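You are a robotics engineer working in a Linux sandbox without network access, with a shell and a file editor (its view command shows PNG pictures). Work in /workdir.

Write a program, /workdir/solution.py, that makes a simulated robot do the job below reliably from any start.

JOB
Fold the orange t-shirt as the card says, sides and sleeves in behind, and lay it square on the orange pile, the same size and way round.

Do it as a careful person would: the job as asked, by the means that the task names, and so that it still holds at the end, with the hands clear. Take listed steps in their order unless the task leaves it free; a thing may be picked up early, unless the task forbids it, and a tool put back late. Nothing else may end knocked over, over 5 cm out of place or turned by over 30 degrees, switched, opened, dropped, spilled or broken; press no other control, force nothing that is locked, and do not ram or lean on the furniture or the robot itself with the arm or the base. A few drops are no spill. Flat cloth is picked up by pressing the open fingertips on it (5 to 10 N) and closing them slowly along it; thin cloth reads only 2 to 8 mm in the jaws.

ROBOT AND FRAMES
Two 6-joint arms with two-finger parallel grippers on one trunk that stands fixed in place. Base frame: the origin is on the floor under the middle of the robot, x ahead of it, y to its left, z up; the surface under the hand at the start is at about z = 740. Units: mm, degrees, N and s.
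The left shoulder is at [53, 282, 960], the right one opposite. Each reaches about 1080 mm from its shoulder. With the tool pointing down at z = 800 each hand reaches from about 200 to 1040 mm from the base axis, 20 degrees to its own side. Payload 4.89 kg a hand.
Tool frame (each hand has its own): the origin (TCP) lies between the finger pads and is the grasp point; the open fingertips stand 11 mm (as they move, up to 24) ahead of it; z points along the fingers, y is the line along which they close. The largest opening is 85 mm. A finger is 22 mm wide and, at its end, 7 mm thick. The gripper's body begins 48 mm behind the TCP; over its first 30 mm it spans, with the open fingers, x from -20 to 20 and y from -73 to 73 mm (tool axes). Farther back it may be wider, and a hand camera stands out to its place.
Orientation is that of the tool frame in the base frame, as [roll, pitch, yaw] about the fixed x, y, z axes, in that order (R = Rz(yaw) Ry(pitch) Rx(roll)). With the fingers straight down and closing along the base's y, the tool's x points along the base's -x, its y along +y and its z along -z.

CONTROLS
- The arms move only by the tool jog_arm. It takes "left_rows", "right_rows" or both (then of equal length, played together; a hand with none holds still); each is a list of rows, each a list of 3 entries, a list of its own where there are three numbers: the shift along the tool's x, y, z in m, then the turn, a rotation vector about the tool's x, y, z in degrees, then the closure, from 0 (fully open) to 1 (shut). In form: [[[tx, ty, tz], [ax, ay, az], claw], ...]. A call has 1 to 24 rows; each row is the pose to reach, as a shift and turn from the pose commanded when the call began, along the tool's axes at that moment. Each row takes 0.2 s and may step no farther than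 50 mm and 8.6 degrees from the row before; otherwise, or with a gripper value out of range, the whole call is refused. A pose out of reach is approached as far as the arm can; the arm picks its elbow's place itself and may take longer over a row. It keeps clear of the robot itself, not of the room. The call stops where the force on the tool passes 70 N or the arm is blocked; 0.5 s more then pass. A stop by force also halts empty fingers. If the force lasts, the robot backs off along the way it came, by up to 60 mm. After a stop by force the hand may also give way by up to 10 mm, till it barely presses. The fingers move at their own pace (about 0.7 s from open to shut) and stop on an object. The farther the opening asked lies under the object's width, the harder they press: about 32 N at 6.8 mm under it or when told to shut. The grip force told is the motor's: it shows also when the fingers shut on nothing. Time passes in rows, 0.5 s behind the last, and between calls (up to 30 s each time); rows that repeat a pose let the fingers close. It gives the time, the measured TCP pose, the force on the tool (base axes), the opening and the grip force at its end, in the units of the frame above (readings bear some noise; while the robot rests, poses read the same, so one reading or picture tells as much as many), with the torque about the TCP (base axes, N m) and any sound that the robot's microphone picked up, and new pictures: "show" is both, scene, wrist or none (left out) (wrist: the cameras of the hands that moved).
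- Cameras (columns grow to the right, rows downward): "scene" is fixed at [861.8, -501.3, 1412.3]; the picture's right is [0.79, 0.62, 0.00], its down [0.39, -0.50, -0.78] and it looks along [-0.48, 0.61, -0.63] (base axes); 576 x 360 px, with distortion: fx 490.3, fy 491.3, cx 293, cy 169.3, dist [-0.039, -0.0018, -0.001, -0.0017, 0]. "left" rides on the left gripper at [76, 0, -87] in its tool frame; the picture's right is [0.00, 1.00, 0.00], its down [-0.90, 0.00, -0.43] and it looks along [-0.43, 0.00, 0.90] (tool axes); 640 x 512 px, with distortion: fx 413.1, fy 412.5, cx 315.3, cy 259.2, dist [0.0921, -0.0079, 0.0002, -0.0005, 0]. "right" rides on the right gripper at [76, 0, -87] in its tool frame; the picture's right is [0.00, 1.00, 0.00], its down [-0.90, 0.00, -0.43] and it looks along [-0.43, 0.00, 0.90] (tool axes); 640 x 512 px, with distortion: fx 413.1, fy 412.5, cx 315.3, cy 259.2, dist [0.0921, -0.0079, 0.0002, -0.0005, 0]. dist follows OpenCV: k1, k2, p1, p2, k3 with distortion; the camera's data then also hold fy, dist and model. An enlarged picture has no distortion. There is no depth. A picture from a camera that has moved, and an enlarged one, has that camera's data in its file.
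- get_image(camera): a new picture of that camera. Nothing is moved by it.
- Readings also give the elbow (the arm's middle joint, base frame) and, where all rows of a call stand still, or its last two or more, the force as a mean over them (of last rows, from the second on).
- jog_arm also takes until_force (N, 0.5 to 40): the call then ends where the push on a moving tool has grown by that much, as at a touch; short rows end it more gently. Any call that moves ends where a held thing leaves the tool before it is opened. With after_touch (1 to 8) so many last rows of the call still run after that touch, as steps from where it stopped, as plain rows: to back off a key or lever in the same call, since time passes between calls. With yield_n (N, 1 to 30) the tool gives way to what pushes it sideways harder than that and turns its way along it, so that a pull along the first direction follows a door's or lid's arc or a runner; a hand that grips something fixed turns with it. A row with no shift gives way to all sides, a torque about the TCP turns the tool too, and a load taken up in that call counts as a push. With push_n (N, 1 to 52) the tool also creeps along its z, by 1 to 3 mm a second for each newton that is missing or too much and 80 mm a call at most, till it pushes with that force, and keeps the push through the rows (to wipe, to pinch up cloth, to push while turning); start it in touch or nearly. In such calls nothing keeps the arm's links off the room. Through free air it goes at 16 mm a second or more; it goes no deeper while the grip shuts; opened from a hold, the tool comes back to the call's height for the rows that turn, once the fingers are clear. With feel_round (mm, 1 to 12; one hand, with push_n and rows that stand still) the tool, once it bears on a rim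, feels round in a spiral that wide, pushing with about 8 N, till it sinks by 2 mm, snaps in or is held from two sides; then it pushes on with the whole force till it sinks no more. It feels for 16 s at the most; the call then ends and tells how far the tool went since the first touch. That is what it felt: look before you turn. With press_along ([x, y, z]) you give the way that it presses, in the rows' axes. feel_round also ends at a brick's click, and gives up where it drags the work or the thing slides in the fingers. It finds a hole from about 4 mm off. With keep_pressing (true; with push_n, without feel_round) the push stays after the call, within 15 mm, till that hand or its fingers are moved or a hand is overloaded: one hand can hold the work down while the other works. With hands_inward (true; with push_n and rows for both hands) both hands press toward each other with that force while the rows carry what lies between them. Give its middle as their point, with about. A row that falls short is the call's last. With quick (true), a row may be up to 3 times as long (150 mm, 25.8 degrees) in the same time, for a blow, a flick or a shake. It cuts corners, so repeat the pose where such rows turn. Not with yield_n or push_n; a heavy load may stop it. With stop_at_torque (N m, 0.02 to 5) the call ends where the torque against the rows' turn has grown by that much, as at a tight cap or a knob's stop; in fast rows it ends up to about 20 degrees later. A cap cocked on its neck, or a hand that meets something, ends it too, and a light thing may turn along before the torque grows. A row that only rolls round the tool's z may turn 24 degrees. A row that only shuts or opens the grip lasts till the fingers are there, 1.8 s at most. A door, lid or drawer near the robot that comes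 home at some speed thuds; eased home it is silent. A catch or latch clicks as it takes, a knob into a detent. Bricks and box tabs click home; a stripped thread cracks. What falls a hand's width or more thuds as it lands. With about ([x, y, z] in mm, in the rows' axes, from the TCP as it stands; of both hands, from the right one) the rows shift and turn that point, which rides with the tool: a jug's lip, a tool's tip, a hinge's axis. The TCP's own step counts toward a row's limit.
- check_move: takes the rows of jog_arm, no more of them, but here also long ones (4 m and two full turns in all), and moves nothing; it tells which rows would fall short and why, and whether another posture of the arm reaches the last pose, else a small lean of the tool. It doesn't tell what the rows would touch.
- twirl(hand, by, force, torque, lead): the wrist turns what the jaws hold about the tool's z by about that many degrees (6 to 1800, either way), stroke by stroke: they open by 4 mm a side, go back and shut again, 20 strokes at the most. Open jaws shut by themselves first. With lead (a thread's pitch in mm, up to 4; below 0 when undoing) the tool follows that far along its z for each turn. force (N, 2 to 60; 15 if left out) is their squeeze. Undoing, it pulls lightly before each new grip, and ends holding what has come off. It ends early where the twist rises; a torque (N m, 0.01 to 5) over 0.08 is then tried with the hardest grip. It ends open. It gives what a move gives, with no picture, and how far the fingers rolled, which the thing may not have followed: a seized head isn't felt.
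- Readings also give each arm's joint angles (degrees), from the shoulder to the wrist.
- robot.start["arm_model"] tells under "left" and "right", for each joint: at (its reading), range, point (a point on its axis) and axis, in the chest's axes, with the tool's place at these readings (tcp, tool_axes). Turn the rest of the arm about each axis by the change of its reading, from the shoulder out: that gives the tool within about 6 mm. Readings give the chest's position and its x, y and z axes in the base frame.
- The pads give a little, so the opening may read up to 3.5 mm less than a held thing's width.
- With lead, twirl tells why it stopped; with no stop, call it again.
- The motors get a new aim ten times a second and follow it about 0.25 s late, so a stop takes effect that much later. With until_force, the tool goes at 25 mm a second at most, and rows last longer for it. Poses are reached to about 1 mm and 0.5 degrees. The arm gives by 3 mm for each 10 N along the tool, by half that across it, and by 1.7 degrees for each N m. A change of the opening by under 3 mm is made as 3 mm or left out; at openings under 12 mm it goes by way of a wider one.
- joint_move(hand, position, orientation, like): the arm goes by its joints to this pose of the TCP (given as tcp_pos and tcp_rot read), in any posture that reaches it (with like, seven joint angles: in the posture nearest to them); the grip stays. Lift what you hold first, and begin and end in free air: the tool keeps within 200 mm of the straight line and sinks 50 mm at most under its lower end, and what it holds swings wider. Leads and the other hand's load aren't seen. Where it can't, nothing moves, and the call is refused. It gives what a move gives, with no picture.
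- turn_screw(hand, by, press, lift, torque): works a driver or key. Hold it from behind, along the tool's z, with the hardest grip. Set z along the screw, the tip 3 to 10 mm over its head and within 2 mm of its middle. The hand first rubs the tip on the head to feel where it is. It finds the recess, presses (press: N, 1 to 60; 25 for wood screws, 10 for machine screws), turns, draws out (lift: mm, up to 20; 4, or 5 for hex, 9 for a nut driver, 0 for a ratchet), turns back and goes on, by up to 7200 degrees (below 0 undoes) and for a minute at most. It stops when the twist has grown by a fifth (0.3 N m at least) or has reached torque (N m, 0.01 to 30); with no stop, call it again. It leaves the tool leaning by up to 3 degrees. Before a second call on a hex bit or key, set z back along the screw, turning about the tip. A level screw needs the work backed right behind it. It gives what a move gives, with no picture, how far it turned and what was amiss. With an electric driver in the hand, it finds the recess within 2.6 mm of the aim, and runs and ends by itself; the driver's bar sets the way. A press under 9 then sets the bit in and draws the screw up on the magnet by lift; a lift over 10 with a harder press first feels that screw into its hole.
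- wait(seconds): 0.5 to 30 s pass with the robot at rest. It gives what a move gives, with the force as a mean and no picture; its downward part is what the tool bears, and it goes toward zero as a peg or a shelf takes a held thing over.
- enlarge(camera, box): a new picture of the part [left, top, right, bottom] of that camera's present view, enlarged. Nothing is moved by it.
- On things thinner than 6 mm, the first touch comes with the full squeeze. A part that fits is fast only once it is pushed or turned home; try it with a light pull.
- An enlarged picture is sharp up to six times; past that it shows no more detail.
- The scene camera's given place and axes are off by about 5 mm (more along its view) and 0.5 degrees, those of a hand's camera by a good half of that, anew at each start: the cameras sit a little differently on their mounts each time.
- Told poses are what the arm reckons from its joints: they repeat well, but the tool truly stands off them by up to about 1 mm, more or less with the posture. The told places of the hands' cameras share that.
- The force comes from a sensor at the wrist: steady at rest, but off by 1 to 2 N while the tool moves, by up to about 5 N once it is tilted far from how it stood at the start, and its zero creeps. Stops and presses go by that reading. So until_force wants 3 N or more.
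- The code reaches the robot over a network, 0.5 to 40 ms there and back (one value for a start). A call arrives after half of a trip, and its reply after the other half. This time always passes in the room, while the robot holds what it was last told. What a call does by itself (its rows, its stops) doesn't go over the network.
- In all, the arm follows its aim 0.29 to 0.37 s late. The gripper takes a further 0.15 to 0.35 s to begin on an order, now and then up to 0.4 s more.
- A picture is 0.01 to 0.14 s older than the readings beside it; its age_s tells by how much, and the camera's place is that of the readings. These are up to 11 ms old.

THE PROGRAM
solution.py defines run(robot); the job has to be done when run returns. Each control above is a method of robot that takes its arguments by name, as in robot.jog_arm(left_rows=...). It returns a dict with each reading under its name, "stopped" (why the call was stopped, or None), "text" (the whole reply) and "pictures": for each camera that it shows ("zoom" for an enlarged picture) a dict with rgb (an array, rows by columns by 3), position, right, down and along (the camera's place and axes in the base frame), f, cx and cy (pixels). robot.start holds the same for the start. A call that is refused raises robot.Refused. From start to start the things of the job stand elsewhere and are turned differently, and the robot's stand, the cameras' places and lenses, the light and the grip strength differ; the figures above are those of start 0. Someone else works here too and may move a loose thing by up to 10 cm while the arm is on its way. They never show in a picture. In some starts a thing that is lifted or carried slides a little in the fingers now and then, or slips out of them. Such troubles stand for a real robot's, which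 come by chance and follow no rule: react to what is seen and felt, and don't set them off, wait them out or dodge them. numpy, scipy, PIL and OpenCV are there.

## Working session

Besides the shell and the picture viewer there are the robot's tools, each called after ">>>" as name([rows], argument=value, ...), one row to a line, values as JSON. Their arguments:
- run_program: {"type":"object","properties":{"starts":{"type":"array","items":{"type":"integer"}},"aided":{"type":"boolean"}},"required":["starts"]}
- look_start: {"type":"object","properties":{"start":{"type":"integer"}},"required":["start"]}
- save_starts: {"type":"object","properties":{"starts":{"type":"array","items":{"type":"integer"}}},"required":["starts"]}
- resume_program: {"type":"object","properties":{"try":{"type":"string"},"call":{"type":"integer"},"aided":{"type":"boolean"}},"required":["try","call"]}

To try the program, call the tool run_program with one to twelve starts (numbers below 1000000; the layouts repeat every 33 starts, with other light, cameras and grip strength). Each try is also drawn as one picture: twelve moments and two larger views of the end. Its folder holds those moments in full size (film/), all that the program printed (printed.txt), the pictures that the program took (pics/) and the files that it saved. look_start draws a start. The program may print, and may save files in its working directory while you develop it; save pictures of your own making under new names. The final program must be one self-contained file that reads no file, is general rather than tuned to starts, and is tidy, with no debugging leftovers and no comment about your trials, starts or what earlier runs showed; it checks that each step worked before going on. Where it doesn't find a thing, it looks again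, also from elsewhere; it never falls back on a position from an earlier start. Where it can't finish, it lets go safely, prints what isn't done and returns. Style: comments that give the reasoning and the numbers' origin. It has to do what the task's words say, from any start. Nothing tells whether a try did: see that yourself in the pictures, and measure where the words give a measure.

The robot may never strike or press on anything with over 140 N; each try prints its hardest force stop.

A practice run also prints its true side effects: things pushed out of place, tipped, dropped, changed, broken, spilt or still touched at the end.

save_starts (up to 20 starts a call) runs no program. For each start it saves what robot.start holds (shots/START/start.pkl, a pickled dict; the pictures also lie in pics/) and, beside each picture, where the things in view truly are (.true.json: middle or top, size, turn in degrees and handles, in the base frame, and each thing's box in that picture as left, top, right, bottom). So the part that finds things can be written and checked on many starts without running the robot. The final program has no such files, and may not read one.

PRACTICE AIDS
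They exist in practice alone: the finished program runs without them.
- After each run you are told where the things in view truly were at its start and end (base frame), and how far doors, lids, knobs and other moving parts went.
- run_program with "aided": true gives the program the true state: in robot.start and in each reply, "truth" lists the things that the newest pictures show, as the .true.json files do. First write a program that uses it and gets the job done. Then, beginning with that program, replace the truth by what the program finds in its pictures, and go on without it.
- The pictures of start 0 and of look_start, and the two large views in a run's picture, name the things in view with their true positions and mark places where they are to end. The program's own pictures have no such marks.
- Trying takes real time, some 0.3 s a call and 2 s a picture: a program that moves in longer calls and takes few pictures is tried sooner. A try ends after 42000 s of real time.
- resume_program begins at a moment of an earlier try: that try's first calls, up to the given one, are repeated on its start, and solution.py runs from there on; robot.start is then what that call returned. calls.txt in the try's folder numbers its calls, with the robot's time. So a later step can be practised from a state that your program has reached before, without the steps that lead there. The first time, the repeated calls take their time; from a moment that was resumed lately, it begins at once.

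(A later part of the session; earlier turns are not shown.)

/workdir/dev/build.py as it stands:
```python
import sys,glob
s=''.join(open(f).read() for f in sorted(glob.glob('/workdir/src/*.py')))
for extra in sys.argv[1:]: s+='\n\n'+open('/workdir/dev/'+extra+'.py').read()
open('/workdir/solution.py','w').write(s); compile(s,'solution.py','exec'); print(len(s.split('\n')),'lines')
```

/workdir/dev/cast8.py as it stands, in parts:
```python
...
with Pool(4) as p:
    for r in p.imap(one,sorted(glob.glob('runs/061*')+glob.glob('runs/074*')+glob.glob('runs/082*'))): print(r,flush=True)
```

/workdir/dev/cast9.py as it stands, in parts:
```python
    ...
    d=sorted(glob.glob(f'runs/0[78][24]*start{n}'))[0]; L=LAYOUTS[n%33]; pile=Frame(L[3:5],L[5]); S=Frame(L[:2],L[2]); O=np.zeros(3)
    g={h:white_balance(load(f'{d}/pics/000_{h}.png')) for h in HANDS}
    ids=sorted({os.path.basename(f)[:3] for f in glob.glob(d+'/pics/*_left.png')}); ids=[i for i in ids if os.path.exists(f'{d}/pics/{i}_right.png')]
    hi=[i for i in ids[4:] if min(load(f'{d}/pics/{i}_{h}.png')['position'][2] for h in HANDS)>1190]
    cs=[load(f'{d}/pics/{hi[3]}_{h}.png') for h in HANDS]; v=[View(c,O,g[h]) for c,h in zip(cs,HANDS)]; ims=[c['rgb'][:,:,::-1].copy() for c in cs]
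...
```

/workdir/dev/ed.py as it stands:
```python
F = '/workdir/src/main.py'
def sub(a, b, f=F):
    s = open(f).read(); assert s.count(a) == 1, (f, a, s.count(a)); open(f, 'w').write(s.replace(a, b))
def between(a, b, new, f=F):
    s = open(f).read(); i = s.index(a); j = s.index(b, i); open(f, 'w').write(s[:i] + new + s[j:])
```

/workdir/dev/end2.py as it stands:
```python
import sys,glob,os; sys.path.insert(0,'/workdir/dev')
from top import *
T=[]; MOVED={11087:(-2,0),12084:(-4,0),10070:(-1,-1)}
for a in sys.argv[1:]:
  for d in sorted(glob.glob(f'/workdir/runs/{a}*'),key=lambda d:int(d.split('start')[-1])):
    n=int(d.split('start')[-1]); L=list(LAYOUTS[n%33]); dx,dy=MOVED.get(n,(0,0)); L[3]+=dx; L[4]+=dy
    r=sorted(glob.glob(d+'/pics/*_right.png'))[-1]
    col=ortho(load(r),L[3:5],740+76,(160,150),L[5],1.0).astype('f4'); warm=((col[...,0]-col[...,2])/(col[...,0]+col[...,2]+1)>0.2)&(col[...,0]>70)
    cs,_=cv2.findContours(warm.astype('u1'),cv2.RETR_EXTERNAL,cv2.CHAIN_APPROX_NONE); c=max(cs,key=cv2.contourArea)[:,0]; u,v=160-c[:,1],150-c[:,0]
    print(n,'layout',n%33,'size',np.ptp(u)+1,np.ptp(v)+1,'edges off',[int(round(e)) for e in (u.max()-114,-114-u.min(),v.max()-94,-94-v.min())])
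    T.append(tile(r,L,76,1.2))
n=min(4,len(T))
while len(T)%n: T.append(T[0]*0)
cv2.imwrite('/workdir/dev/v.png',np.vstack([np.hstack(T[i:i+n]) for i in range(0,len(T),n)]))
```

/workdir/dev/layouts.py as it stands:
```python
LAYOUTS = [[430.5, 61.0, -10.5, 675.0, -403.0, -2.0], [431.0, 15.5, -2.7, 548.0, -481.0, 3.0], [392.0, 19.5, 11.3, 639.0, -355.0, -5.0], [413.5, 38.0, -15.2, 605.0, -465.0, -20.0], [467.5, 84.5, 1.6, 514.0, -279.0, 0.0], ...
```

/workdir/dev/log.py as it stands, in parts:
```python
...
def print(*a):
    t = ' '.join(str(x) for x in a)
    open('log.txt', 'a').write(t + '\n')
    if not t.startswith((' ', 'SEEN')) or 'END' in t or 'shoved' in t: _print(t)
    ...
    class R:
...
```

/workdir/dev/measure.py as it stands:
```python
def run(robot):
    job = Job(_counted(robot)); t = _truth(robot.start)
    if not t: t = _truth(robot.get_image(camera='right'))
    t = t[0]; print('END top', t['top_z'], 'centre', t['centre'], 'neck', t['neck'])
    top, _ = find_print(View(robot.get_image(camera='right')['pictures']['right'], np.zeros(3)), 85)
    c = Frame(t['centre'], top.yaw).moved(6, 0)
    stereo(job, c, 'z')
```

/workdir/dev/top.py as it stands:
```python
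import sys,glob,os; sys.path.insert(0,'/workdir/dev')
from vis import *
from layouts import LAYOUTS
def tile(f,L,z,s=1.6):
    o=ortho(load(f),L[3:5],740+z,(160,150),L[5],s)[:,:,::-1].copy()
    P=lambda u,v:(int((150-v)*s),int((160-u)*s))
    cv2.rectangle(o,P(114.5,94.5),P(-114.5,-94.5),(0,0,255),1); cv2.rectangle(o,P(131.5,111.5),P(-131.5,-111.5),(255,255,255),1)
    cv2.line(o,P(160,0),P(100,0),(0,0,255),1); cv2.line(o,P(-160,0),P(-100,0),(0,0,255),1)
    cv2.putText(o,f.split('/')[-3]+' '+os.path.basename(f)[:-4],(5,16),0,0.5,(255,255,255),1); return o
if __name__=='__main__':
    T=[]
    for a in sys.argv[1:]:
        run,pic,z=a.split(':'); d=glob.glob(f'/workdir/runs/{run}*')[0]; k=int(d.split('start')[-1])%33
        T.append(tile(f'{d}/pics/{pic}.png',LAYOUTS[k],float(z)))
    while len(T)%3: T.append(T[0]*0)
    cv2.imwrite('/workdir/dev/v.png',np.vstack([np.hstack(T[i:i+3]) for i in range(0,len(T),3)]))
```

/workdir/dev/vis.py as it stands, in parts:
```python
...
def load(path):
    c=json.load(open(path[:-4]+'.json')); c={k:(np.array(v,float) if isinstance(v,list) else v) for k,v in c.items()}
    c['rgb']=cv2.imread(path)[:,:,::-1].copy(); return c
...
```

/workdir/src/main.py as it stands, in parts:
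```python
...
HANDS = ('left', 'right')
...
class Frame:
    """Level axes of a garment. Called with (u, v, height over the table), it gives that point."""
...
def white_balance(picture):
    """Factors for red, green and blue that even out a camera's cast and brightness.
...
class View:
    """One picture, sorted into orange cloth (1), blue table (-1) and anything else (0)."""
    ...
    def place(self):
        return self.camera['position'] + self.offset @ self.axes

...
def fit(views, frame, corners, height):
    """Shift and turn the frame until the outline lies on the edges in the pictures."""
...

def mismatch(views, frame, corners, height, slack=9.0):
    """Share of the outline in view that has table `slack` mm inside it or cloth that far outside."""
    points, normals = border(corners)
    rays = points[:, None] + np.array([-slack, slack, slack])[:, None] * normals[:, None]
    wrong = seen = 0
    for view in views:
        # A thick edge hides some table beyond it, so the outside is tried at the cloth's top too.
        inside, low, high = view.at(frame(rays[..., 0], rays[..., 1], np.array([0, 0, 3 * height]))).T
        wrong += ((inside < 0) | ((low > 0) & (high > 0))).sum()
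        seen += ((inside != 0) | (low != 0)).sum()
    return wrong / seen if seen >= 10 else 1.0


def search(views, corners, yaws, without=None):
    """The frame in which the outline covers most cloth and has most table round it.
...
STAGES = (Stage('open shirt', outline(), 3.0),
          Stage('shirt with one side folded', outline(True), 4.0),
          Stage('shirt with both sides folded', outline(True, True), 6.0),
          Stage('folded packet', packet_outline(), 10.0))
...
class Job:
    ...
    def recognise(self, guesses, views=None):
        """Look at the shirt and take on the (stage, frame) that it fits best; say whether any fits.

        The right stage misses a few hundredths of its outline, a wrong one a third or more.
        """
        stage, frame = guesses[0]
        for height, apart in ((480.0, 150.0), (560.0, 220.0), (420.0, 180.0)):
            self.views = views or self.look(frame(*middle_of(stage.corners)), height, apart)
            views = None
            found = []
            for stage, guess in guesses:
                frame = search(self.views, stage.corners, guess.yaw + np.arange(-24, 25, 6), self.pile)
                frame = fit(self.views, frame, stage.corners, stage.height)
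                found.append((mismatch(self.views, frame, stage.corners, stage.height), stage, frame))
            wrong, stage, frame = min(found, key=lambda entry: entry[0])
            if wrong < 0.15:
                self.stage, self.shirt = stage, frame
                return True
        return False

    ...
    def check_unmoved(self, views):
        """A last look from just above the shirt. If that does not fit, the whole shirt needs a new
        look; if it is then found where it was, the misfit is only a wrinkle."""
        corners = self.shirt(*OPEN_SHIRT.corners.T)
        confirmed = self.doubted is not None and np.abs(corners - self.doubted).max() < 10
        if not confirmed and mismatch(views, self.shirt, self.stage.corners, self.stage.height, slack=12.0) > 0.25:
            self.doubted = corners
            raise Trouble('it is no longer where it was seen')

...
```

View /workdir/dev/v.png

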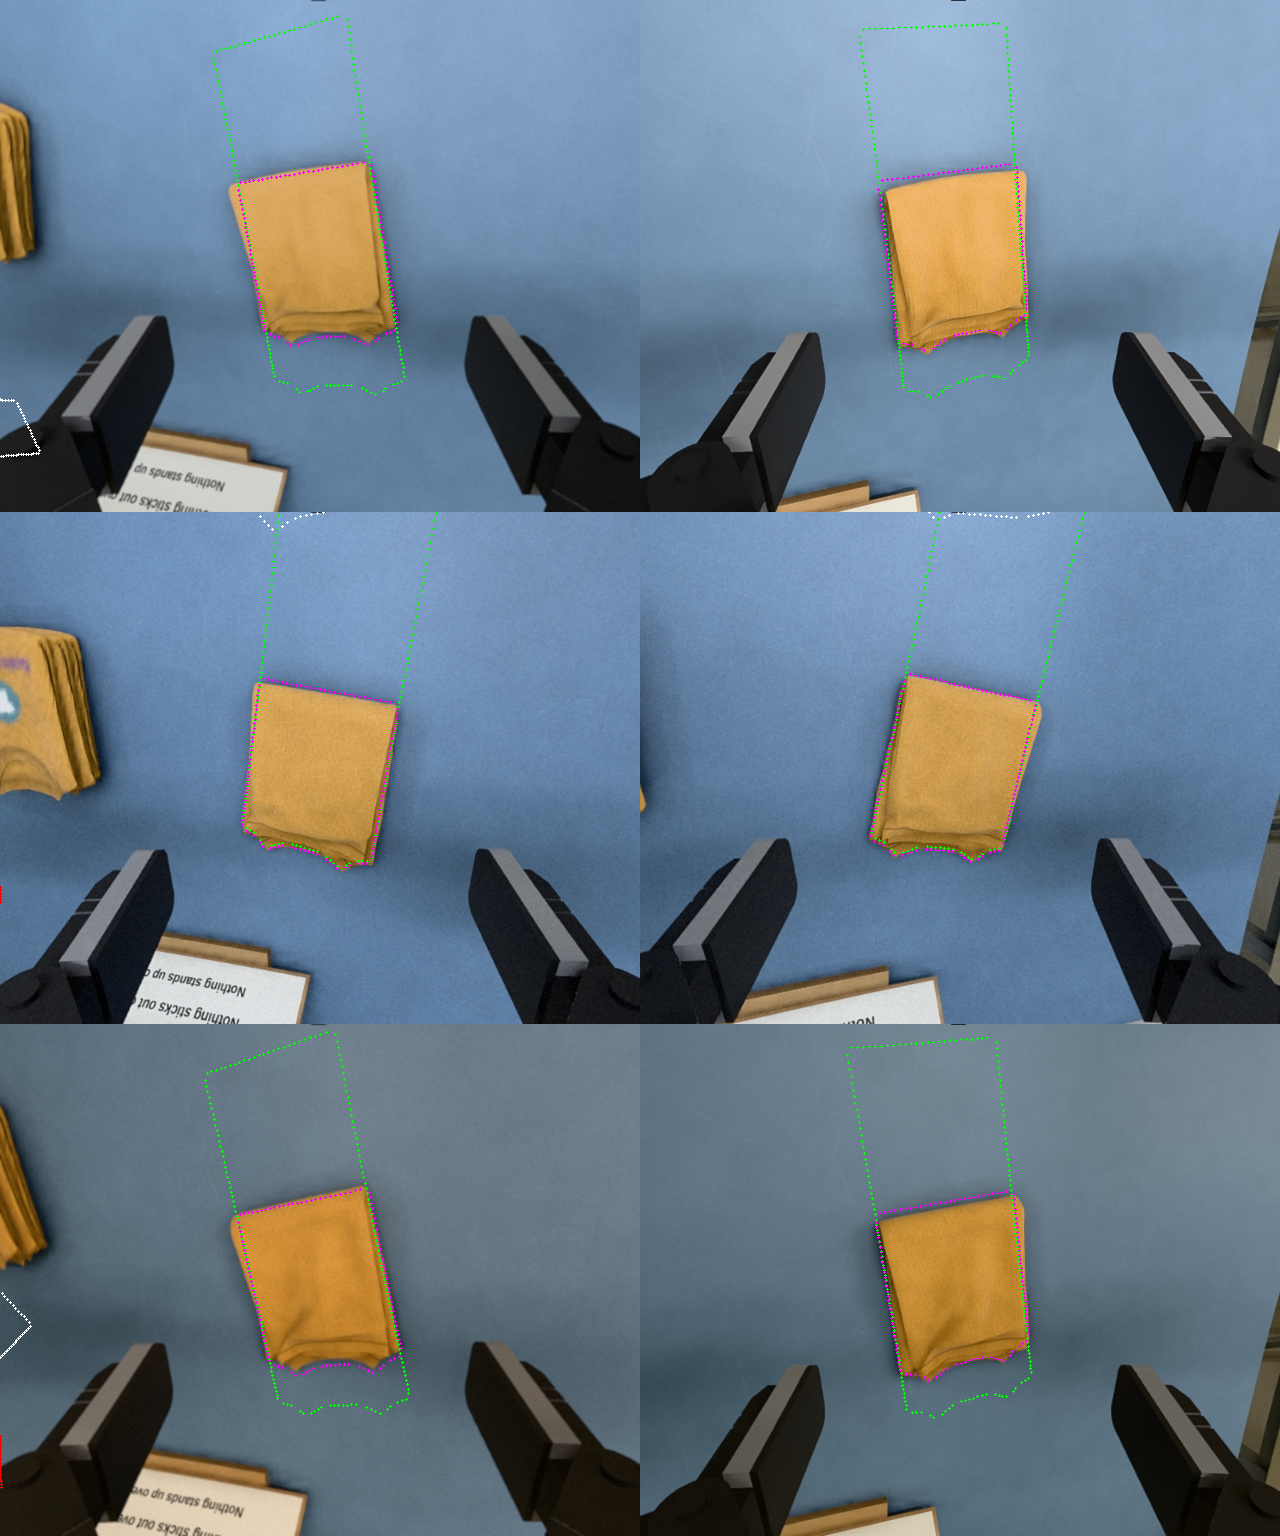

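```bash
cd /workdir && PYTHONPATH=dev python3 - <<'E'
from ed import *
sub('''def mismatch(views, frame, corners, height, slack=9.0):
    """Share of the outline in view that has table `slack` mm inside it or cloth that far outside."""
''','''def mismatch(views, frame, corners, height, slack=9.0, least=0.5):
    """Share of the outline in view that has table `slack` mm inside it or cloth that far outside.

    Out of view nothing speaks against an outline, so cloth must show inside the `least` share of it.
    """
''')
sub('''    wrong = seen = 0
''','''    wrong, seen, filled = 0, 0, np.zeros(len(points), bool)
''')
sub('''    return wrong / seen if seen >= 10 else 1.0
''','''        filled |= inside > 0
    return wrong / seen if filled.mean() > least else 1.0
''')
sub('''        if not confirmed and mismatch(views, self.shirt, self.stage.corners, self.stage.height, slack=12.0) > 0.25:
''','''        wrong = mismatch(views, self.shirt, self.stage.corners, self.stage.height, slack=12.0, least=0.0)
        if wrong > 0.25 and not confirmed:
''')
E
cat > dev/cast10.py <<'E'
import sys,glob,os,types; sys.path.insert(0,'/workdir/dev')
from vis import *
from layouts import LAYOUTS
from multiprocessing import Pool
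cv2.setNumThreads(1)
F=[0]; exec(open('src/main.py').read().replace("    return wrong / seen if filled","    F[0]=filled.mean()\n    return wrong / seen if filled"))
def one(d):
    n=int(d.split('start')[-1]); L=LAYOUTS[n%33]; pile=Frame(L[3:5],L[5]); S=Frame(L[:2],L[2]); O=np.zeros(3)
    g={h:white_balance(load(f'{d}/pics/000_{h}.png')) for h in HANDS}
    ids=sorted({os.path.basename(f)[:3] for f in glob.glob(d+'/pics/*_left.png')}); ids=[i for i in ids if os.path.exists(f'{d}/pics/{i}_right.png')]
    hi=[ids[1]]+[i for i in ids[4:] if min(load(f'{d}/pics/{i}_{h}.png')['position'][2] for h in HANDS)>1190]
    out=[];last=0
    for i in hi:
        v=[View(load(f'{d}/pics/{i}_{h}.png'),O,g[h]) for h in HANDS]; R=[]
        for k,s in enumerate(STAGES):
            f=fit(v,search(v,s.corners,(S.yaw if last<3 else 180)+np.arange(-24,25,6),pile),s.corners,s.height); R.append((mismatch(v,f,s.corners,s.height),k,F[0]))
        R.sort(); last=R[0][1]; out.append('S%d %.2f(f%.2f)<%.2f'%(R[0][1],R[0][0],R[0][2],R[1][0]))
    return '%d '%n+'  '.join(out)
with Pool(4) as p:
    for r in p.imap(one,sorted(glob.glob('runs/061*')+glob.glob('runs/074*')+glob.glob('runs/082*'))): print(r,flush=True)
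E
python3 dev/cast10.py; grep -n "View(\|mismatch" dev/log.py dev/measure.py dev/stereo.py dev/build.py
```

```text
1007 S0 0.00(f1.00)<0.26  S0 0.00(f0.99)<0.31  S1 0.00(f1.00)<0.36  S2 0.00(f1.00)<0.22  S3 0.00(f1.00)<1.00  S3 0.00(f1.00)<0.49
10070 S0 0.00(f0.78)<0.29  S0 0.00(f1.00)<0.31  S1 0.00(f1.00)<0.36  S2 0.00(f1.00)<0.22  S3 0.00(f1.00)<1.00  S3 0.00(f1.00)<1.00
11087 S0 0.01(f1.00)<0.32  S0 0.02(f1.00)<0.33  S0 0.03(f0.99)<0.32  S1 0.00(f1.00)<0.36  S2 0.00(f1.00)<0.22  S3 0.00(f1.00)<1.00  S3 0.00(f1.00)<0.49
12084 S0 0.00(f1.00)<0.23  S0 0.00(f1.00)<0.30  S1 0.00(f1.00)<0.37  S2 0.00(f1.00)<0.22  S3 0.00(f1.00)<1.00  S3 0.00(f1.00)<1.00
2014 S0 0.00(f0.99)<0.23  S0 0.01(f0.95)<0.31  S1 0.00(f1.00)<0.36  S2 0.00(f1.00)<0.22  S3 0.00(f1.00)<1.00  S3 0.00(f1.00)<1.00
3021 S0 0.00(f0.84)<0.22  S0 0.00(f1.00)<0.31  S1 0.00(f1.00)<0.36  S2 0.00(f1.00)<0.22  S3 0.00(f1.00)<1.00  S3 0.00(f1.00)<1.00
4028 S0 0.00(f0.97)<0.20  S0 0.00(f1.00)<0.31  S1 0.00(f1.00)<0.37  S2 0.00(f1.00)<0.22  S3 0.00(f1.00)<1.00  S3 0.00(f1.00)<1.00
5035 S0 0.00(f1.00)<0.33  S0 0.01(f1.00)<0.32  S0 0.01(f0.99)<0.32  S1 0.00(f1.00)<0.37  S2 0.00(f1.00)<0.22  S3 0.00(f1.00)<1.00  S3 0.01(f1.00)<0.49
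6042 S0 0.00(f1.00)<0.26  S0 0.00(f1.00)<0.30  S1 0.00(f1.00)<0.31  S2 0.00(f1.00)<0.19  S3 0.00(f1.00)<0.55  S3 0.00(f1.00)<0.49
7049 S0 0.00(f1.00)<0.32  S0 0.00(f1.00)<0.31  S1 0.00(f1.00)<0.36  S2 0.00(f1.00)<0.22  S3 0.00(f1.00)<1.00  S3 0.00(f1.00)<0.50
8056 S0 0.01(f0.89)<0.21  S0 0.00(f0.99)<0.31  S1 0.00(f1.00)<0.36  S2 0.00(f1.00)<0.22  S3 0.00(f0.99)<1.00  S3 0.00(f1.00)<1.00
9063 S0 0.12(f0.95)<0.20  S0 0.01(f1.00)<0.31  S1 0.01(f1.00)<0.37  S2 0.01(f1.00)<0.22  S3 0.03(f1.00)<1.00  S3 0.05(f1.00)<1.00
16507 S0 0.00(f1.00)<0.27  S0 0.00(f1.00)<0.31  S0 0.00(f1.00)<0.30  S1 0.00(f1.00)<0.31  S2 0.00(f1.00)<0.22  S3 0.00(f1.00)<1.00  S3 0.00(f1.00)<0.50
16509 S0 0.00(f1.00)<0.31  S0 0.00(f0.99)<0.31  S1 0.00(f1.00)<0.36  S2 0.00(f1.00)<0.22  S3 0.00(f1.00)<0.43  S3 0.00(f1.00)<0.50
16510 S0 0.00(f0.96)<0.20  S0 0.00(f1.00)<0.30  S1 0.00(f1.00)<0.32  S2 0.00(f1.00)<0.22  S3 0.00(f1.00)<1.00  S3 0.00(f1.00)<0.49
16511 S0 0.00(f0.94)<0.19  S0 0.00(f1.00)<0.31  S1 0.00(f1.00)<0.36  S2 0.00(f1.00)<0.22  S3 0.02(f1.00)<1.00  S3 0.00(f1.00)<0.49
16512 S0 0.00(f0.99)<0.19  S0 0.00(f1.00)<0.31  S1 0.00(f1.00)<0.38  S2 0.00(f1.00)<0.22  S3 0.00(f1.00)<1.00  S3 0.00(f1.00)<0.49
16514 S0 0.00(f1.00)<0.23  S0 0.00(f1.00)<0.30  S1 0.00(f1.00)<0.31  S2 0.00(f1.00)<0.22  S3 0.00(f1.00)<0.42  S3 0.00(f1.00)<1.00
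16515 S0 0.00(f1.00)<0.20  S0 0.01(f0.98)<0.32  S1 0.00(f1.00)<0.36  S1 0.15(f0.81)<0.36  S1 0.15(f0.87)<0.36  S1 0.14(f0.87)<0.36  S1 0.15(f0.86)<0.36  S1 0.14(f0.88)<0.36  S1 0.14(f0.87)<0.36  S1 0.15(f0.87)<0.36  S1 0.15(f0.88)<0.36  S1 0.14(f0.87)<0.36  S1 0.15(f0.87)<0.36  S1 0.15(f0.87)<0.36
16522 S0 0.00(f1.00)<0.29  S0 0.00(f1.00)<0.31  S1 0.00(f1.00)<0.36  S2 0.00(f1.00)<0.22  S3 0.00(f0.99)<1.00  S3 0.00(f1.00)<0.49
16524 S0 0.01(f0.94)<0.17  S0 0.00(f1.00)<0.31  S1 0.00(f1.00)<0.37  S2 0.00(f1.00)<0.22  S3 0.00(f1.00)<1.00  S3 0.00(f1.00)<0.49
16526 S0 0.00(f1.00)<0.27  S0 0.00(f1.00)<0.31  S1 0.00(f1.00)<0.36  S2 0.00(f1.00)<0.22  S3 0.00(f1.00)<1.00  S3 0.00(f1.00)<1.00
16527 S0 0.00(f1.00)<0.32  S0 0.00(f1.00)<0.31  S1 0.00(f1.00)<0.36  S2 0.00(f1.00)<0.22  S3 0.00(f1.00)<1.00  S3 0.00(f1.00)<0.49
19800 S0 0.00(f1.00)<0.23  S0 0.00(f0.99)<0.31  S1 0.00(f1.00)<0.36  S2 0.00(f1.00)<0.22  S3 0.00(f1.00)<1.00  S3 0.00(f1.00)<0.49
19808 S0 0.00(f1.00)<0.19  S0 0.00(f1.00)<0.30  S1 0.00(f1.00)<0.37  S2 0.00(f1.00)<0.22  S3 0.00(f1.00)<1.00  S3 0.00(f1.00)<0.49
19813 S0 0.00(f1.00)<0.19  S0 0.00(f0.99)<0.31  S0 0.00(f1.00)<0.31  S0 0.01(f1.00)<0.31  S1 0.00(f1.00)<0.36  S2 0.00(f1.00)<0.22  S3 0.00(f1.00)<1.00  S3 0.00(f1.00)<1.00
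19815 S0 0.00(f1.00)<0.19  S0 0.00(f1.00)<0.31  S1 0.00(f1.00)<0.37  S2 0.00(f1.00)<0.22  S3 0.00(f1.00)<1.00  S3 0.00(f1.00)<1.00
19816 S0 0.00(f1.00)<0.28  S0 0.00(f0.98)<0.30  S0 0.02(f1.00)<0.30  S1 0.00(f1.00)<0.35  S2 0.00(f1.00)<0.22  S3 0.01(f0.98)<0.47  S3 0.00(f1.00)<1.00
19817 S0 0.00(f1.00)<0.26  S0 0.00(f1.00)<0.31  S1 0.00(f1.00)<0.36  S2 0.00(f1.00)<0.22  S3 0.00(f1.00)<1.00  S3 0.00(f1.00)<0.49
19823 S0 0.00(f1.00)<0.22  S0 0.00(f1.00)<0.30  S1 0.00(f1.00)<0.30  S2 0.00(f1.00)<0.22  S3 0.00(f1.00)<0.33  S3 0.00(f1.00)<0.49
19825 S0 0.00(f0.90)<0.23  S0 0.00(f1.00)<0.31  S0 0.00(f0.90)<0.22  S0 0.00(f0.73)<0.10  S0 0.01(f0.98)<0.17  S0 0.01(f1.00)<0.24
19828 S0 0.00(f0.94)<0.20  S0 0.00(f1.00)<0.31  S1 0.00(f1.00)<0.37  S2 0.00(f1.00)<0.22  S3 0.00(f1.00)<1.00  S3 0.00(f1.00)<1.00
19829 S0 0.00(f0.94)<0.19  S0 0.00(f1.00)<0.31  S1 0.00(f1.00)<0.37  S2 0.00(f1.00)<0.22  S3 0.01(f1.00)<1.00  S3 0.00(f1.00)<0.49
19830 S0 0.01(f0.95)<0.20  S0 0.00(f1.00)<0.31  S1 0.00(f1.00)<0.36  S2 0.00(f1.00)<0.22  S3 0.00(f1.00)<1.00  S3 0.00(f1.00)<1.00
19831 S0 0.02(f0.97)<0.20  S0 0.00(f1.00)<0.30  S1 0.00(f1.00)<0.36  S2 0.00(f1.00)<0.22  S3 0.00(f1.00)<1.00  S3 0.00(f1.00)<0.50
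dev/log.py:42:_mismatch = mismatch
dev/log.py:43:def mismatch(views, frame, corners, height, slack=9.0):
dev/log.py:44:    m = _mismatch(views, frame, corners, height, slack); g = fit(views, frame, corners, height)
dev/log.py:45:    print('      mismatch %.2f' % m, 'refit', np.round([*frame.local(g(*middle_of(corners))) - middle_of(corners), g.yaw - frame.yaw], 1) if slack != 9 else '')
dev/measure.py:5:    top, _ = find_print(View(robot.get_image(camera='right')['pictures']['right'], np.zeros(3)), 85)
```

```bash
cd /workdir && PYTHONPATH=dev python3 - <<'E'
from ed import *
sub("a wrong one a third or more.","a wrong one a fifth or more.")
E
sed -i 's/^def mismatch(views, frame, corners, height, slack=9.0):/def mismatch(views, frame, corners, height, slack=9.0, least=0.5):/; s/_mismatch(views, frame, corners, height, slack);/_mismatch(views, frame, corners, height, slack, least);/' dev/log.py
sed -i "s/\['right'\], np.zeros(3)), 85)/['right'], np.zeros(3), white_balance(robot.get_image(camera='right')['pictures']['right'])), 85)/" dev/measure.py; cat dev/measure.py
python3 dev/build.py && cmp src/main.py solution.py && diff dev/main_082.bak solution.py; python3 -m pyflakes solution.py 2>&1 | head; awk 'length>120' solution.py | wc -l
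```

```text
def run(robot):
    job = Job(_counted(robot)); t = _truth(robot.start)
    if not t: t = _truth(robot.get_image(camera='right'))
    t = t[0]; print('END top', t['top_z'], 'centre', t['centre'], 'neck', t['neck'])
    top, _ = find_print(View(robot.get_image(camera='right')['pictures']['right'], np.zeros(3), white_balance(robot.get_image(camera='right')['pictures']['right'])), 85)
    c = Frame(t['centre'], top.yaw).moved(6, 0)
    stereo(job, c, 'z')
1077 lines
73a74
> TABLE_COLOUR = np.float32([96, 121, 143])  # red, green and blue, as an average camera shows it
106a108,116
> def white_balance(picture):
>     """Factors for red, green and blue that even out a camera's cast and brightness.
> 
>     In a picture from above the table, that is most of what is neither orange nor black.
>     """
>     r, _, b = colours = picture['rgb'].reshape(-1, 3).T.astype(np.float32)
>     return TABLE_COLOUR / np.median(colours[:, (r < 1.5 * b) & (b > 45)], axis=1)
> 
> 
110c120
<     def __init__(self, picture, offset):
---
>     def __init__(self, picture, offset, balance):
114,115c124,125
<         r, g, b = np.moveaxis(cv2.GaussianBlur(picture['rgb'].astype(np.float32), (0, 0), 0.7), 2, 0)
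<         # Red against blue does not change with the light: about 0.6 on the cloth and -0.15 on the
---
>         r, g, b = np.moveaxis(cv2.GaussianBlur(picture['rgb'] * balance, (0, 0), 0.7), 2, 0)
>         # Red against blue does not change with the shade: about 0.5 on the cloth and -0.2 on the
119c129,130
<         # Blue over green is about 0.3 on the cloth and 1.1 on its purple ink; red over green is 1.5 on both.
---
>         # Blue over green is about 0.4 on the cloth and 1.1 on its purple ink. Red over green is 1.5 on
>         # the ink, and under 1.2 in the equally blue blur between cloth and table.
219,220c230,234
< def mismatch(views, frame, corners, height, slack=9.0):
<     """Share of the outline in view that has table `slack` mm inside it or cloth that far outside."""
---
> def mismatch(views, frame, corners, height, slack=9.0, least=0.5):
>     """Share of the outline in view that has table `slack` mm inside it or cloth that far outside.
> 
>     Out of view nothing speaks against an outline, so cloth must show inside the `least` share of it.
>     """
223c237
<     wrong = seen = 0
---
>     wrong, seen, filled = 0, 0, np.zeros(len(points), bool)
229c243,244
<     return wrong / seen if seen >= 10 else 1.0
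---
>         filled |= inside > 0
>     return wrong / seen if filled.mean() > least else 1.0
278c293,296
<     purple = (view.at(points, view.purple) > 0) & near_cloth
---
>     purple = view.at(points, view.purple)
>     # Letters fill half of the 10 mm round them. Specks along the cloth's edge, which would tilt the
>     # word's axis, fill a seventh at the most.
>     purple = (purple > 0) & (cv2.blur(purple, (7, 7)) > 0.3) & near_cloth
416a435
>         self.balance = {hand: white_balance(robot.start['pictures'][hand]) for hand in HANDS}
495c514
<         return View(self.reading['pictures'][hand], self.camera_offset[hand])
---
>         return View(self.reading['pictures'][hand], self.camera_offset[hand], self.balance[hand])
680c699
<         The right stage misses a few hundredths of its outline, a wrong one a third or more.
---
>         The right stage misses a few hundredths of its outline, a wrong one a fifth or more.
714c733,734
<         if not confirmed and mismatch(views, self.shirt, self.stage.corners, self.stage.height, slack=12.0) > 0.25:
---
>         wrong = mismatch(views, self.shirt, self.stage.corners, self.stage.height, slack=12.0, least=0.0)
>         if wrong > 0.25 and not confirmed:
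python3.13: No module named pyflakes
0
```

>>> run_program(starts=[19825,33089,33007,33080,33036,33053,33019,33012,33061,33083,33027,33032], aided=false)

```text
start 19825: the program ran to its end; ended at 162 s after 58 calls; force stops 0; side effects: none; picture: runs/088_start19825/film.png
truly, at the start (base frame, mm): orange t-shirt middle [750.0, 114.0, 742.0], its own corners (two of the hem, then the upper outer ends) [[543.0, -82.0, 742.0], [499.0, 248.0, 742.0], [831.0, 379.0, 743.0], [897.0, -121.0, 743.0]], the middle of its top edge [951.0, 140.0, 742.0], 100% lying open; folded orange t-shirt middle [711.0, -395.0, 792.0], turned -71.0 degrees; folded orange t-shirt middle [715.0, -390.0, 771.0], turned -70.0 degrees; folded orange t-shirt middle [712.0, -396.0, 750.0], turned -72.0 degrees
truly, at the end (base frame, mm): orange t-shirt middle [708.0, -396.0, 815.0], its own corners (two of the hem, then the upper outer ends) [[778.0, -346.0, 809.0], [786.0, -399.0, 809.0], [733.0, -332.0, 820.0], [755.0, -433.0, 821.0]], the middle of its top edge [819.0, -361.0, 804.0], 28% lying open; folded orange t-shirt middle [711.0, -395.0, 792.0], turned -71.0 degrees; folded orange t-shirt middle [712.0, -396.0, 750.0], turned -72.0 degrees
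The shirt is folded; it lies 7 mm off the middle of the pile and juts out by 1 mm.

start 33089: the program ran to its end; ended at 161 s after 58 calls; force stops 0; side effects: none; picture: runs/088_start33089/film.png
truly, at the start (base frame, mm): orange t-shirt middle [657.0, 54.0, 742.0], its own corners (two of the hem, then the upper outer ends) [[385.0, -31.0, 742.0], [489.0, 285.0, 742.0], [845.0, 257.0, 743.0], [687.0, -222.0, 743.0]], the middle of its top edge [849.0, -10.0, 742.0], 100% lying open; folded orange t-shirt middle [530.0, -362.0, 792.0], turned -86.0 degrees; folded orange t-shirt middle [538.0, -353.0, 771.0], turned -85.0 degrees
truly, at the end (base frame, mm): orange t-shirt middle [523.0, -362.0, 813.0], its own corners (two of the hem, then the upper outer ends) [[612.0, -324.0, 809.0], [616.0, -394.0, 808.0], [560.0, -305.0, 817.0], [581.0, -408.0, 813.0]], the middle of its top edge [641.0, -355.0, 804.0], 27% lying open
The shirt is folded; it lies 3 mm off the middle of the pile and juts out by 0 mm.

start 33007: the program ran to its end; ended at 174 s after 65 calls; force stops 0; side effects: none; picture: runs/088_start33007/film.png
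truly, at the start (base frame, mm): orange t-shirt middle [619.0, -32.0, 742.0], its own corners (two of the hem, then the upper outer ends) [[346.0, -114.0, 742.0], [454.0, 201.0, 742.0], [810.0, 169.0, 743.0], [645.0, -308.0, 743.0]], the middle of its top edge [811.0, -98.0, 742.0], 100% lying open; folded orange t-shirt middle [613.0, -468.0, 792.0], turned -66.0 degrees; folded orange t-shirt middle [616.0, -466.0, 771.0], turned -65.0 degrees; folded orange t-shirt middle [614.0, -472.0, 750.0], turned -68.0 degrees
truly, at the end (base frame, mm): orange t-shirt middle [610.0, -471.0, 813.0], its own corners (two of the hem, then the upper outer ends) [[682.0, -403.0, 806.0], [699.0, -459.0, 809.0], [639.0, -404.0, 817.0], [674.0, -507.0, 815.0]], the middle of its top edge [722.0, -430.0, 803.0], 28% lying open; folded orange t-shirt middle [613.0, -468.0, 792.0], turned -66.0 degrees; folded orange t-shirt middle [616.0, -466.0, 771.0], turned -65.0 degrees; folded orange t-shirt middle [614.0, -472.0, 750.0], turned -68.0 degrees
The shirt is folded; it lies 6 mm off the middle of the pile and juts out by 2 mm.

start 33080: the program ran to its end; ended at 162 s after 58 calls; force stops 0; side effects: none; picture: runs/088_start33080/film.png
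truly, at the start (base frame, mm): orange t-shirt middle [655.0, 32.0, 742.0], its own corners (two of the hem, then the upper outer ends) [[386.0, -62.0, 742.0], [480.0, 258.0, 742.0], [837.0, 241.0, 743.0], [693.0, -242.0, 743.0]], the middle of its top edge [849.0, -25.0, 742.0], 100% lying open; folded orange t-shirt middle [509.0, -365.0, 792.0], turned -97.0 degrees; folded orange t-shirt middle [515.0, -365.0, 771.0], turned -95.0 degrees; folded orange t-shirt middle [508.0, -372.0, 750.0], turned -98.0 degrees
truly, at the end (base frame, mm): orange t-shirt middle [498.0, -361.0, 813.0], its own corners (two of the hem, then the upper outer ends) [[594.0, -331.0, 807.0], [582.0, -404.0, 807.0], [552.0, -312.0, 817.0], [551.0, -417.0, 814.0]], the middle of its top edge [616.0, -368.0, 804.0], 28% lying open; folded orange t-shirt middle [509.0, -365.0, 792.0], turned -96.0 degrees; folded orange t-shirt middle [515.0, -365.0, 771.0], turned -95.0 degrees; folded orange t-shirt middle [508.0, -372.0, 750.0], turned -98.0 degrees
The shirt is folded; it lies 5 mm off the middle of the pile and juts out by 5 mm.

start 33036: the program ran to its end; ended at 163 s after 58 calls; force stops 0; side effects: none; picture: runs/088_start33036/film.png
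truly, at the start (base frame, mm): orange t-shirt middle [637.0, -23.0, 742.0], its own corners (two of the hem, then the upper outer ends) [[370.0, -123.0, 742.0], [457.0, 199.0, 742.0], [814.0, 191.0, 743.0], [682.0, -296.0, 743.0]], the middle of its top edge [833.0, -76.0, 742.0], 100% lying open; folded orange t-shirt middle [605.0, -465.0, 792.0], turned -110.0 degrees; folded orange t-shirt middle [610.0, -463.0, 771.0], turned -108.0 degrees; folded orange t-shirt middle [602.0, -465.0, 750.0], turned -111.0 degrees
truly, at the end (base frame, mm): orange t-shirt middle [600.0, -465.0, 813.0], its own corners (two of the hem, then the upper outer ends) [[688.0, -458.0, 809.0], [662.0, -534.0, 807.0], [670.0, -440.0, 819.0], [636.0, -526.0, 814.0]], the middle of its top edge [714.0, -511.0, 801.0], 30% lying open; folded orange t-shirt middle [605.0, -465.0, 792.0], turned -110.0 degrees; folded orange t-shirt middle [610.0, -463.0, 771.0], turned -108.0 degrees; folded orange t-shirt middle [602.0, -465.0, 750.0], turned -111.0 degrees
The shirt is folded; it lies 7 mm off the middle of the pile and juts out by 3 mm.

start 33053: the program ran to its end; ended at 163 s after 59 calls; force stops 0; side effects: none; picture: runs/088_start33053/film.png
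truly, at the start (base frame, mm): orange t-shirt middle [649.0, -61.0, 742.0], its own corners (two of the hem, then the upper outer ends) [[423.0, -235.0, 742.0], [413.0, 98.0, 742.0], [756.0, 195.0, 744.0], [772.0, -310.0, 743.0]], the middle of its top edge [852.0, -55.0, 742.0], 100% lying open; folded orange t-shirt middle [606.0, -448.0, 792.0], turned -74.0 degrees; folded orange t-shirt middle [610.0, -440.0, 771.0], turned -72.0 degrees; folded orange t-shirt middle [607.0, -446.0, 750.0], turned -75.0 degrees
truly, at the end (base frame, mm): orange t-shirt middle [600.0, -450.0, 813.0], its own corners (two of the hem, then the upper outer ends) [[683.0, -396.0, 806.0], [685.0, -453.0, 810.0], [635.0, -385.0, 818.0], [665.0, -480.0, 811.0]], the middle of its top edge [713.0, -413.0, 804.0], 28% lying open; folded orange t-shirt middle [610.0, -440.0, 771.0], turned -72.0 degrees
The shirt is folded; it lies 3 mm off the middle of the pile and juts out by 1 mm.

start 33019: the program ran to its end; ended at 177 s after 64 calls; force stops 0; side effects: none; picture: runs/088_start33019/film.png
truly, at the start (base frame, mm): orange t-shirt middle [650.0, -61.0, 742.0], its own corners (two of the hem, then the upper outer ends) [[461.0, -274.0, 742.0], [387.0, 51.0, 742.0], [707.0, 211.0, 743.0], [817.0, -282.0, 743.0]], the middle of its top edge [848.0, -16.0, 742.0], 100% lying open; folded orange t-shirt middle [547.0, -443.0, 792.0], turned -113.0 degrees; folded orange t-shirt middle [552.0, -440.0, 771.0], turned -111.0 degrees; folded orange t-shirt middle [544.0, -442.0, 750.0], turned -114.0 degrees
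truly, at the end (base frame, mm): orange t-shirt middle [542.0, -443.0, 814.0], its own corners (two of the hem, then the upper outer ends) [[634.0, -447.0, 810.0], [605.0, -493.0, 814.0], [613.0, -417.0, 820.0], [567.0, -513.0, 815.0]], the middle of its top edge [651.0, -488.0, 803.0], 28% lying open; folded orange t-shirt middle [547.0, -443.0, 792.0], turned -113.0 degrees; folded orange t-shirt middle [552.0, -440.0, 771.0], turned -111.0 degrees; folded orange t-shirt middle [544.0, -442.0, 750.0], turned -114.0 degrees
The shirt is folded; it lies 3 mm off the middle of the pile and juts out by 0 mm.

start 33012: the program ran to its end; ended at 161 s after 58 calls; force stops 0; side effects: none; picture: runs/088_start33012/film.png
truly, at the start (base frame, mm): orange t-shirt middle [640.0, 34.0, 742.0], its own corners (two of the hem, then the upper outer ends) [[440.0, -170.0, 742.0], [384.0, 159.0, 742.0], [710.0, 302.0, 743.0], [796.0, -195.0, 743.0]], the middle of its top edge [840.0, 68.0, 742.0], 100% lying open; folded orange t-shirt middle [581.0, -365.0, 792.0], turned -90.0 degrees; folded orange t-shirt middle [588.0, -360.0, 771.0], turned -89.0 degrees
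truly, at the end (base frame, mm): orange t-shirt middle [571.0, -362.0, 814.0], its own corners (two of the hem, then the upper outer ends) [[663.0, -332.0, 809.0], [657.0, -394.0, 808.0], [624.0, -305.0, 820.0], [622.0, -414.0, 813.0]], the middle of its top edge [689.0, -355.0, 804.0], 27% lying open; folded orange t-shirt middle [581.0, -365.0, 792.0], turned -90.0 degrees; folded orange t-shirt middle [588.0, -360.0, 771.0], turned -89.0 degrees
The shirt is folded; it lies 5 mm off the middle of the pile and juts out by 2 mm.

start 33061: the program ran to its end; ended at 159 s after 58 calls; force stops 0; side effects: none; picture: runs/088_start33061/film.png
truly, at the start (base frame, mm): orange t-shirt middle [658.0, 63.0, 742.0], its own corners (two of the hem, then the upper outer ends) [[444.0, -125.0, 742.0], [411.0, 206.0, 742.0], [747.0, 326.0, 743.0], [797.0, -176.0, 743.0]], the middle of its top edge [860.0, 84.0, 742.0], 100% lying open; folded orange t-shirt middle [676.0, -395.0, 792.0], turned -90.0 degrees; folded orange t-shirt middle [684.0, -390.0, 771.0], turned -89.0 degrees; folded orange t-shirt middle [676.0, -398.0, 750.0], turned -92.0 degrees
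truly, at the end (base frame, mm): orange t-shirt middle [669.0, -394.0, 813.0], its own corners (two of the hem, then the upper outer ends) [[759.0, -357.0, 808.0], [756.0, -424.0, 808.0], [724.0, -348.0, 818.0], [716.0, -444.0, 813.0]], the middle of its top edge [789.0, -394.0, 804.0], 28% lying open; folded orange t-shirt middle [676.0, -395.0, 792.0], turned -90.0 degrees; folded orange t-shirt middle [684.0, -390.0, 771.0], turned -89.0 degrees; folded orange t-shirt middle [676.0, -398.0, 750.0], turned -92.0 degrees
The shirt is folded; it lies 2 mm off the middle of the pile and juts out by 2 mm.

start 33083: the program ran to its end; ended at 164 s after 62 calls; force stops 0; side effects: none; picture: runs/088_start33083/film.png
truly, at the start (base frame, mm): orange t-shirt middle [608.0, -47.0, 742.0], its own corners (two of the hem, then the upper outer ends) [[372.0, -208.0, 742.0], [381.0, 125.0, 742.0], [730.0, 202.0, 743.0], [716.0, -303.0, 743.0]], the middle of its top edge [811.0, -53.0, 742.0], 100% lying open; folded orange t-shirt middle [531.0, -477.0, 792.0], turned -70.0 degrees; folded orange t-shirt middle [535.0, -473.0, 771.0], turned -69.0 degrees; folded orange t-shirt middle [532.0, -479.0, 750.0], turned -71.0 degrees
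truly, at the end (base frame, mm): orange t-shirt middle [517.0, -480.0, 813.0], its own corners (two of the hem, then the upper outer ends) [[602.0, -419.0, 812.0], [604.0, -479.0, 811.0], [545.0, -413.0, 819.0], [577.0, -517.0, 816.0]], the middle of its top edge [622.0, -429.0, 804.0], 27% lying open; folded orange t-shirt middle [531.0, -477.0, 792.0], turned -70.0 degrees; folded orange t-shirt middle [535.0, -473.0, 771.0], turned -69.0 degrees; folded orange t-shirt middle [532.0, -479.0, 750.0], turned -71.0 degrees
The shirt is folded; it lies 9 mm off the middle of the pile and juts out by 6 mm.

start 33027: the program ran to its end; ended at 159 s after 58 calls; force stops 0; side effects: none; picture: runs/088_start33027/film.png
truly, at the start (base frame, mm): orange t-shirt middle [684.0, -73.0, 742.0], its own corners (two of the hem, then the upper outer ends) [[453.0, -240.0, 742.0], [452.0, 93.0, 742.0], [798.0, 180.0, 743.0], [800.0, -325.0, 743.0]], the middle of its top edge [887.0, -72.0, 742.0], 100% lying open; folded orange t-shirt middle [600.0, -395.0, 792.0], turned -80.0 degrees; folded orange t-shirt middle [606.0, -384.0, 771.0], turned -79.0 degrees; folded orange t-shirt middle [602.0, -391.0, 750.0], turned -81.0 degrees
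truly, at the end (base frame, mm): orange t-shirt middle [597.0, -398.0, 813.0], its own corners (two of the hem, then the upper outer ends) [[684.0, -349.0, 806.0], [669.0, -415.0, 816.0], [641.0, -337.0, 818.0], [650.0, -448.0, 813.0]], the middle of its top edge [717.0, -387.0, 802.0], 28% lying open; folded orange t-shirt middle [600.0, -395.0, 792.0], turned -80.0 degrees; folded orange t-shirt middle [606.0, -384.0, 771.0], turned -79.0 degrees; folded orange t-shirt middle [602.0, -391.0, 750.0], turned -81.0 degrees
The shirt is folded; it lies 8 mm off the middle of the pile and juts out by 1 mm.

start 33032: the program ran to its end; ended at 201 s after 76 calls; force stops 0; side effects: none; picture: runs/088_start33032/film.png
truly, at the start (base frame, mm): orange t-shirt middle [717.0, -91.0, 742.0], its own corners (two of the hem, then the upper outer ends) [[496.0, -271.0, 742.0], [476.0, 62.0, 742.0], [817.0, 168.0, 743.0], [847.0, -336.0, 743.0]], the middle of its top edge [920.0, -79.0, 742.0], 100% lying open; folded orange t-shirt middle [805.0, -470.0, 792.0], turned -71.0 degrees; folded orange t-shirt middle [809.0, -465.0, 771.0], turned -70.0 degrees; folded orange t-shirt middle [806.0, -470.0, 750.0], turned -72.0 degrees
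truly, at the end (base frame, mm): orange t-shirt middle [799.0, -468.0, 814.0], its own corners (two of the hem, then the upper outer ends) [[878.0, -414.0, 807.0], [893.0, -475.0, 807.0], [827.0, -399.0, 819.0], [868.0, -506.0, 816.0]], the middle of its top edge [914.0, -434.0, 802.0], 28% lying open; folded orange t-shirt middle [802.0, -468.0, 792.0], turned -70.0 degrees; folded orange t-shirt middle [806.0, -463.0, 771.0], turned -69.0 degrees; folded orange t-shirt middle [802.0, -466.0, 750.0], turned -71.0 degrees
The shirt is folded; it lies 6 mm off the middle of the pile and juts out by 1 mm.
```

```bash
cd /workdir && sed -i 's/MOVED={/MOVED={33032:(-3,2),/' dev/end2.py && python3 dev/end2.py 088; cmp src/main.py solution.py && cmp solution.py runs/088_start33032/solution.py && echo same; for d in runs/088*; do echo $d $(tail -1 $d/calls.txt); done
```

```text
19825 layout 25 size 229 187 edges off [1, -1, -4, 2]
33007 layout 7 size 234 192 edges off [6, -1, -2, 5]
33012 layout 12 size 236 186 edges off [3, 4, 4, -7]
33019 layout 19 size 228 185 edges off [-2, 1, -4, 0]
33027 layout 27 size 235 189 edges off [6, 0, -3, 3]
33032 layout 32 size 237 192 edges off [7, 1, -4, 7]
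33036 layout 3 size 230 186 edges off [3, -2, -2, -1]
33053 layout 20 size 238 191 edges off [5, 4, 4, -2]
33061 layout 28 size 233 189 edges off [1, 3, 0, 0]
33080 layout 14 size 238 188 edges off [0, 9, 5, -6]
33083 layout 17 size 235 182 edges off [-2, 8, -1, -6]
33089 layout 23 size 236 191 edges off [6, 1, 3, -1]
same
runs/088_start19825 58 162.0 s jog_arm
runs/088_start33007 65 173.9 s jog_arm
runs/088_start33012 58 160.7 s jog_arm
runs/088_start33019 64 177.1 s jog_arm
runs/088_start33027 58 159.3 s jog_arm
runs/088_start33032 76 200.5 s jog_arm
runs/088_start33036 58 162.8 s jog_arm
runs/088_start33053 59 163.3 s jog_arm
runs/088_start33061 58 158.8 s jog_arm
runs/088_start33080 58 161.8 s jog_arm
runs/088_start33083 62 164.4 s jog_arm
runs/088_start33089 58 160.7 s jog_arm
```

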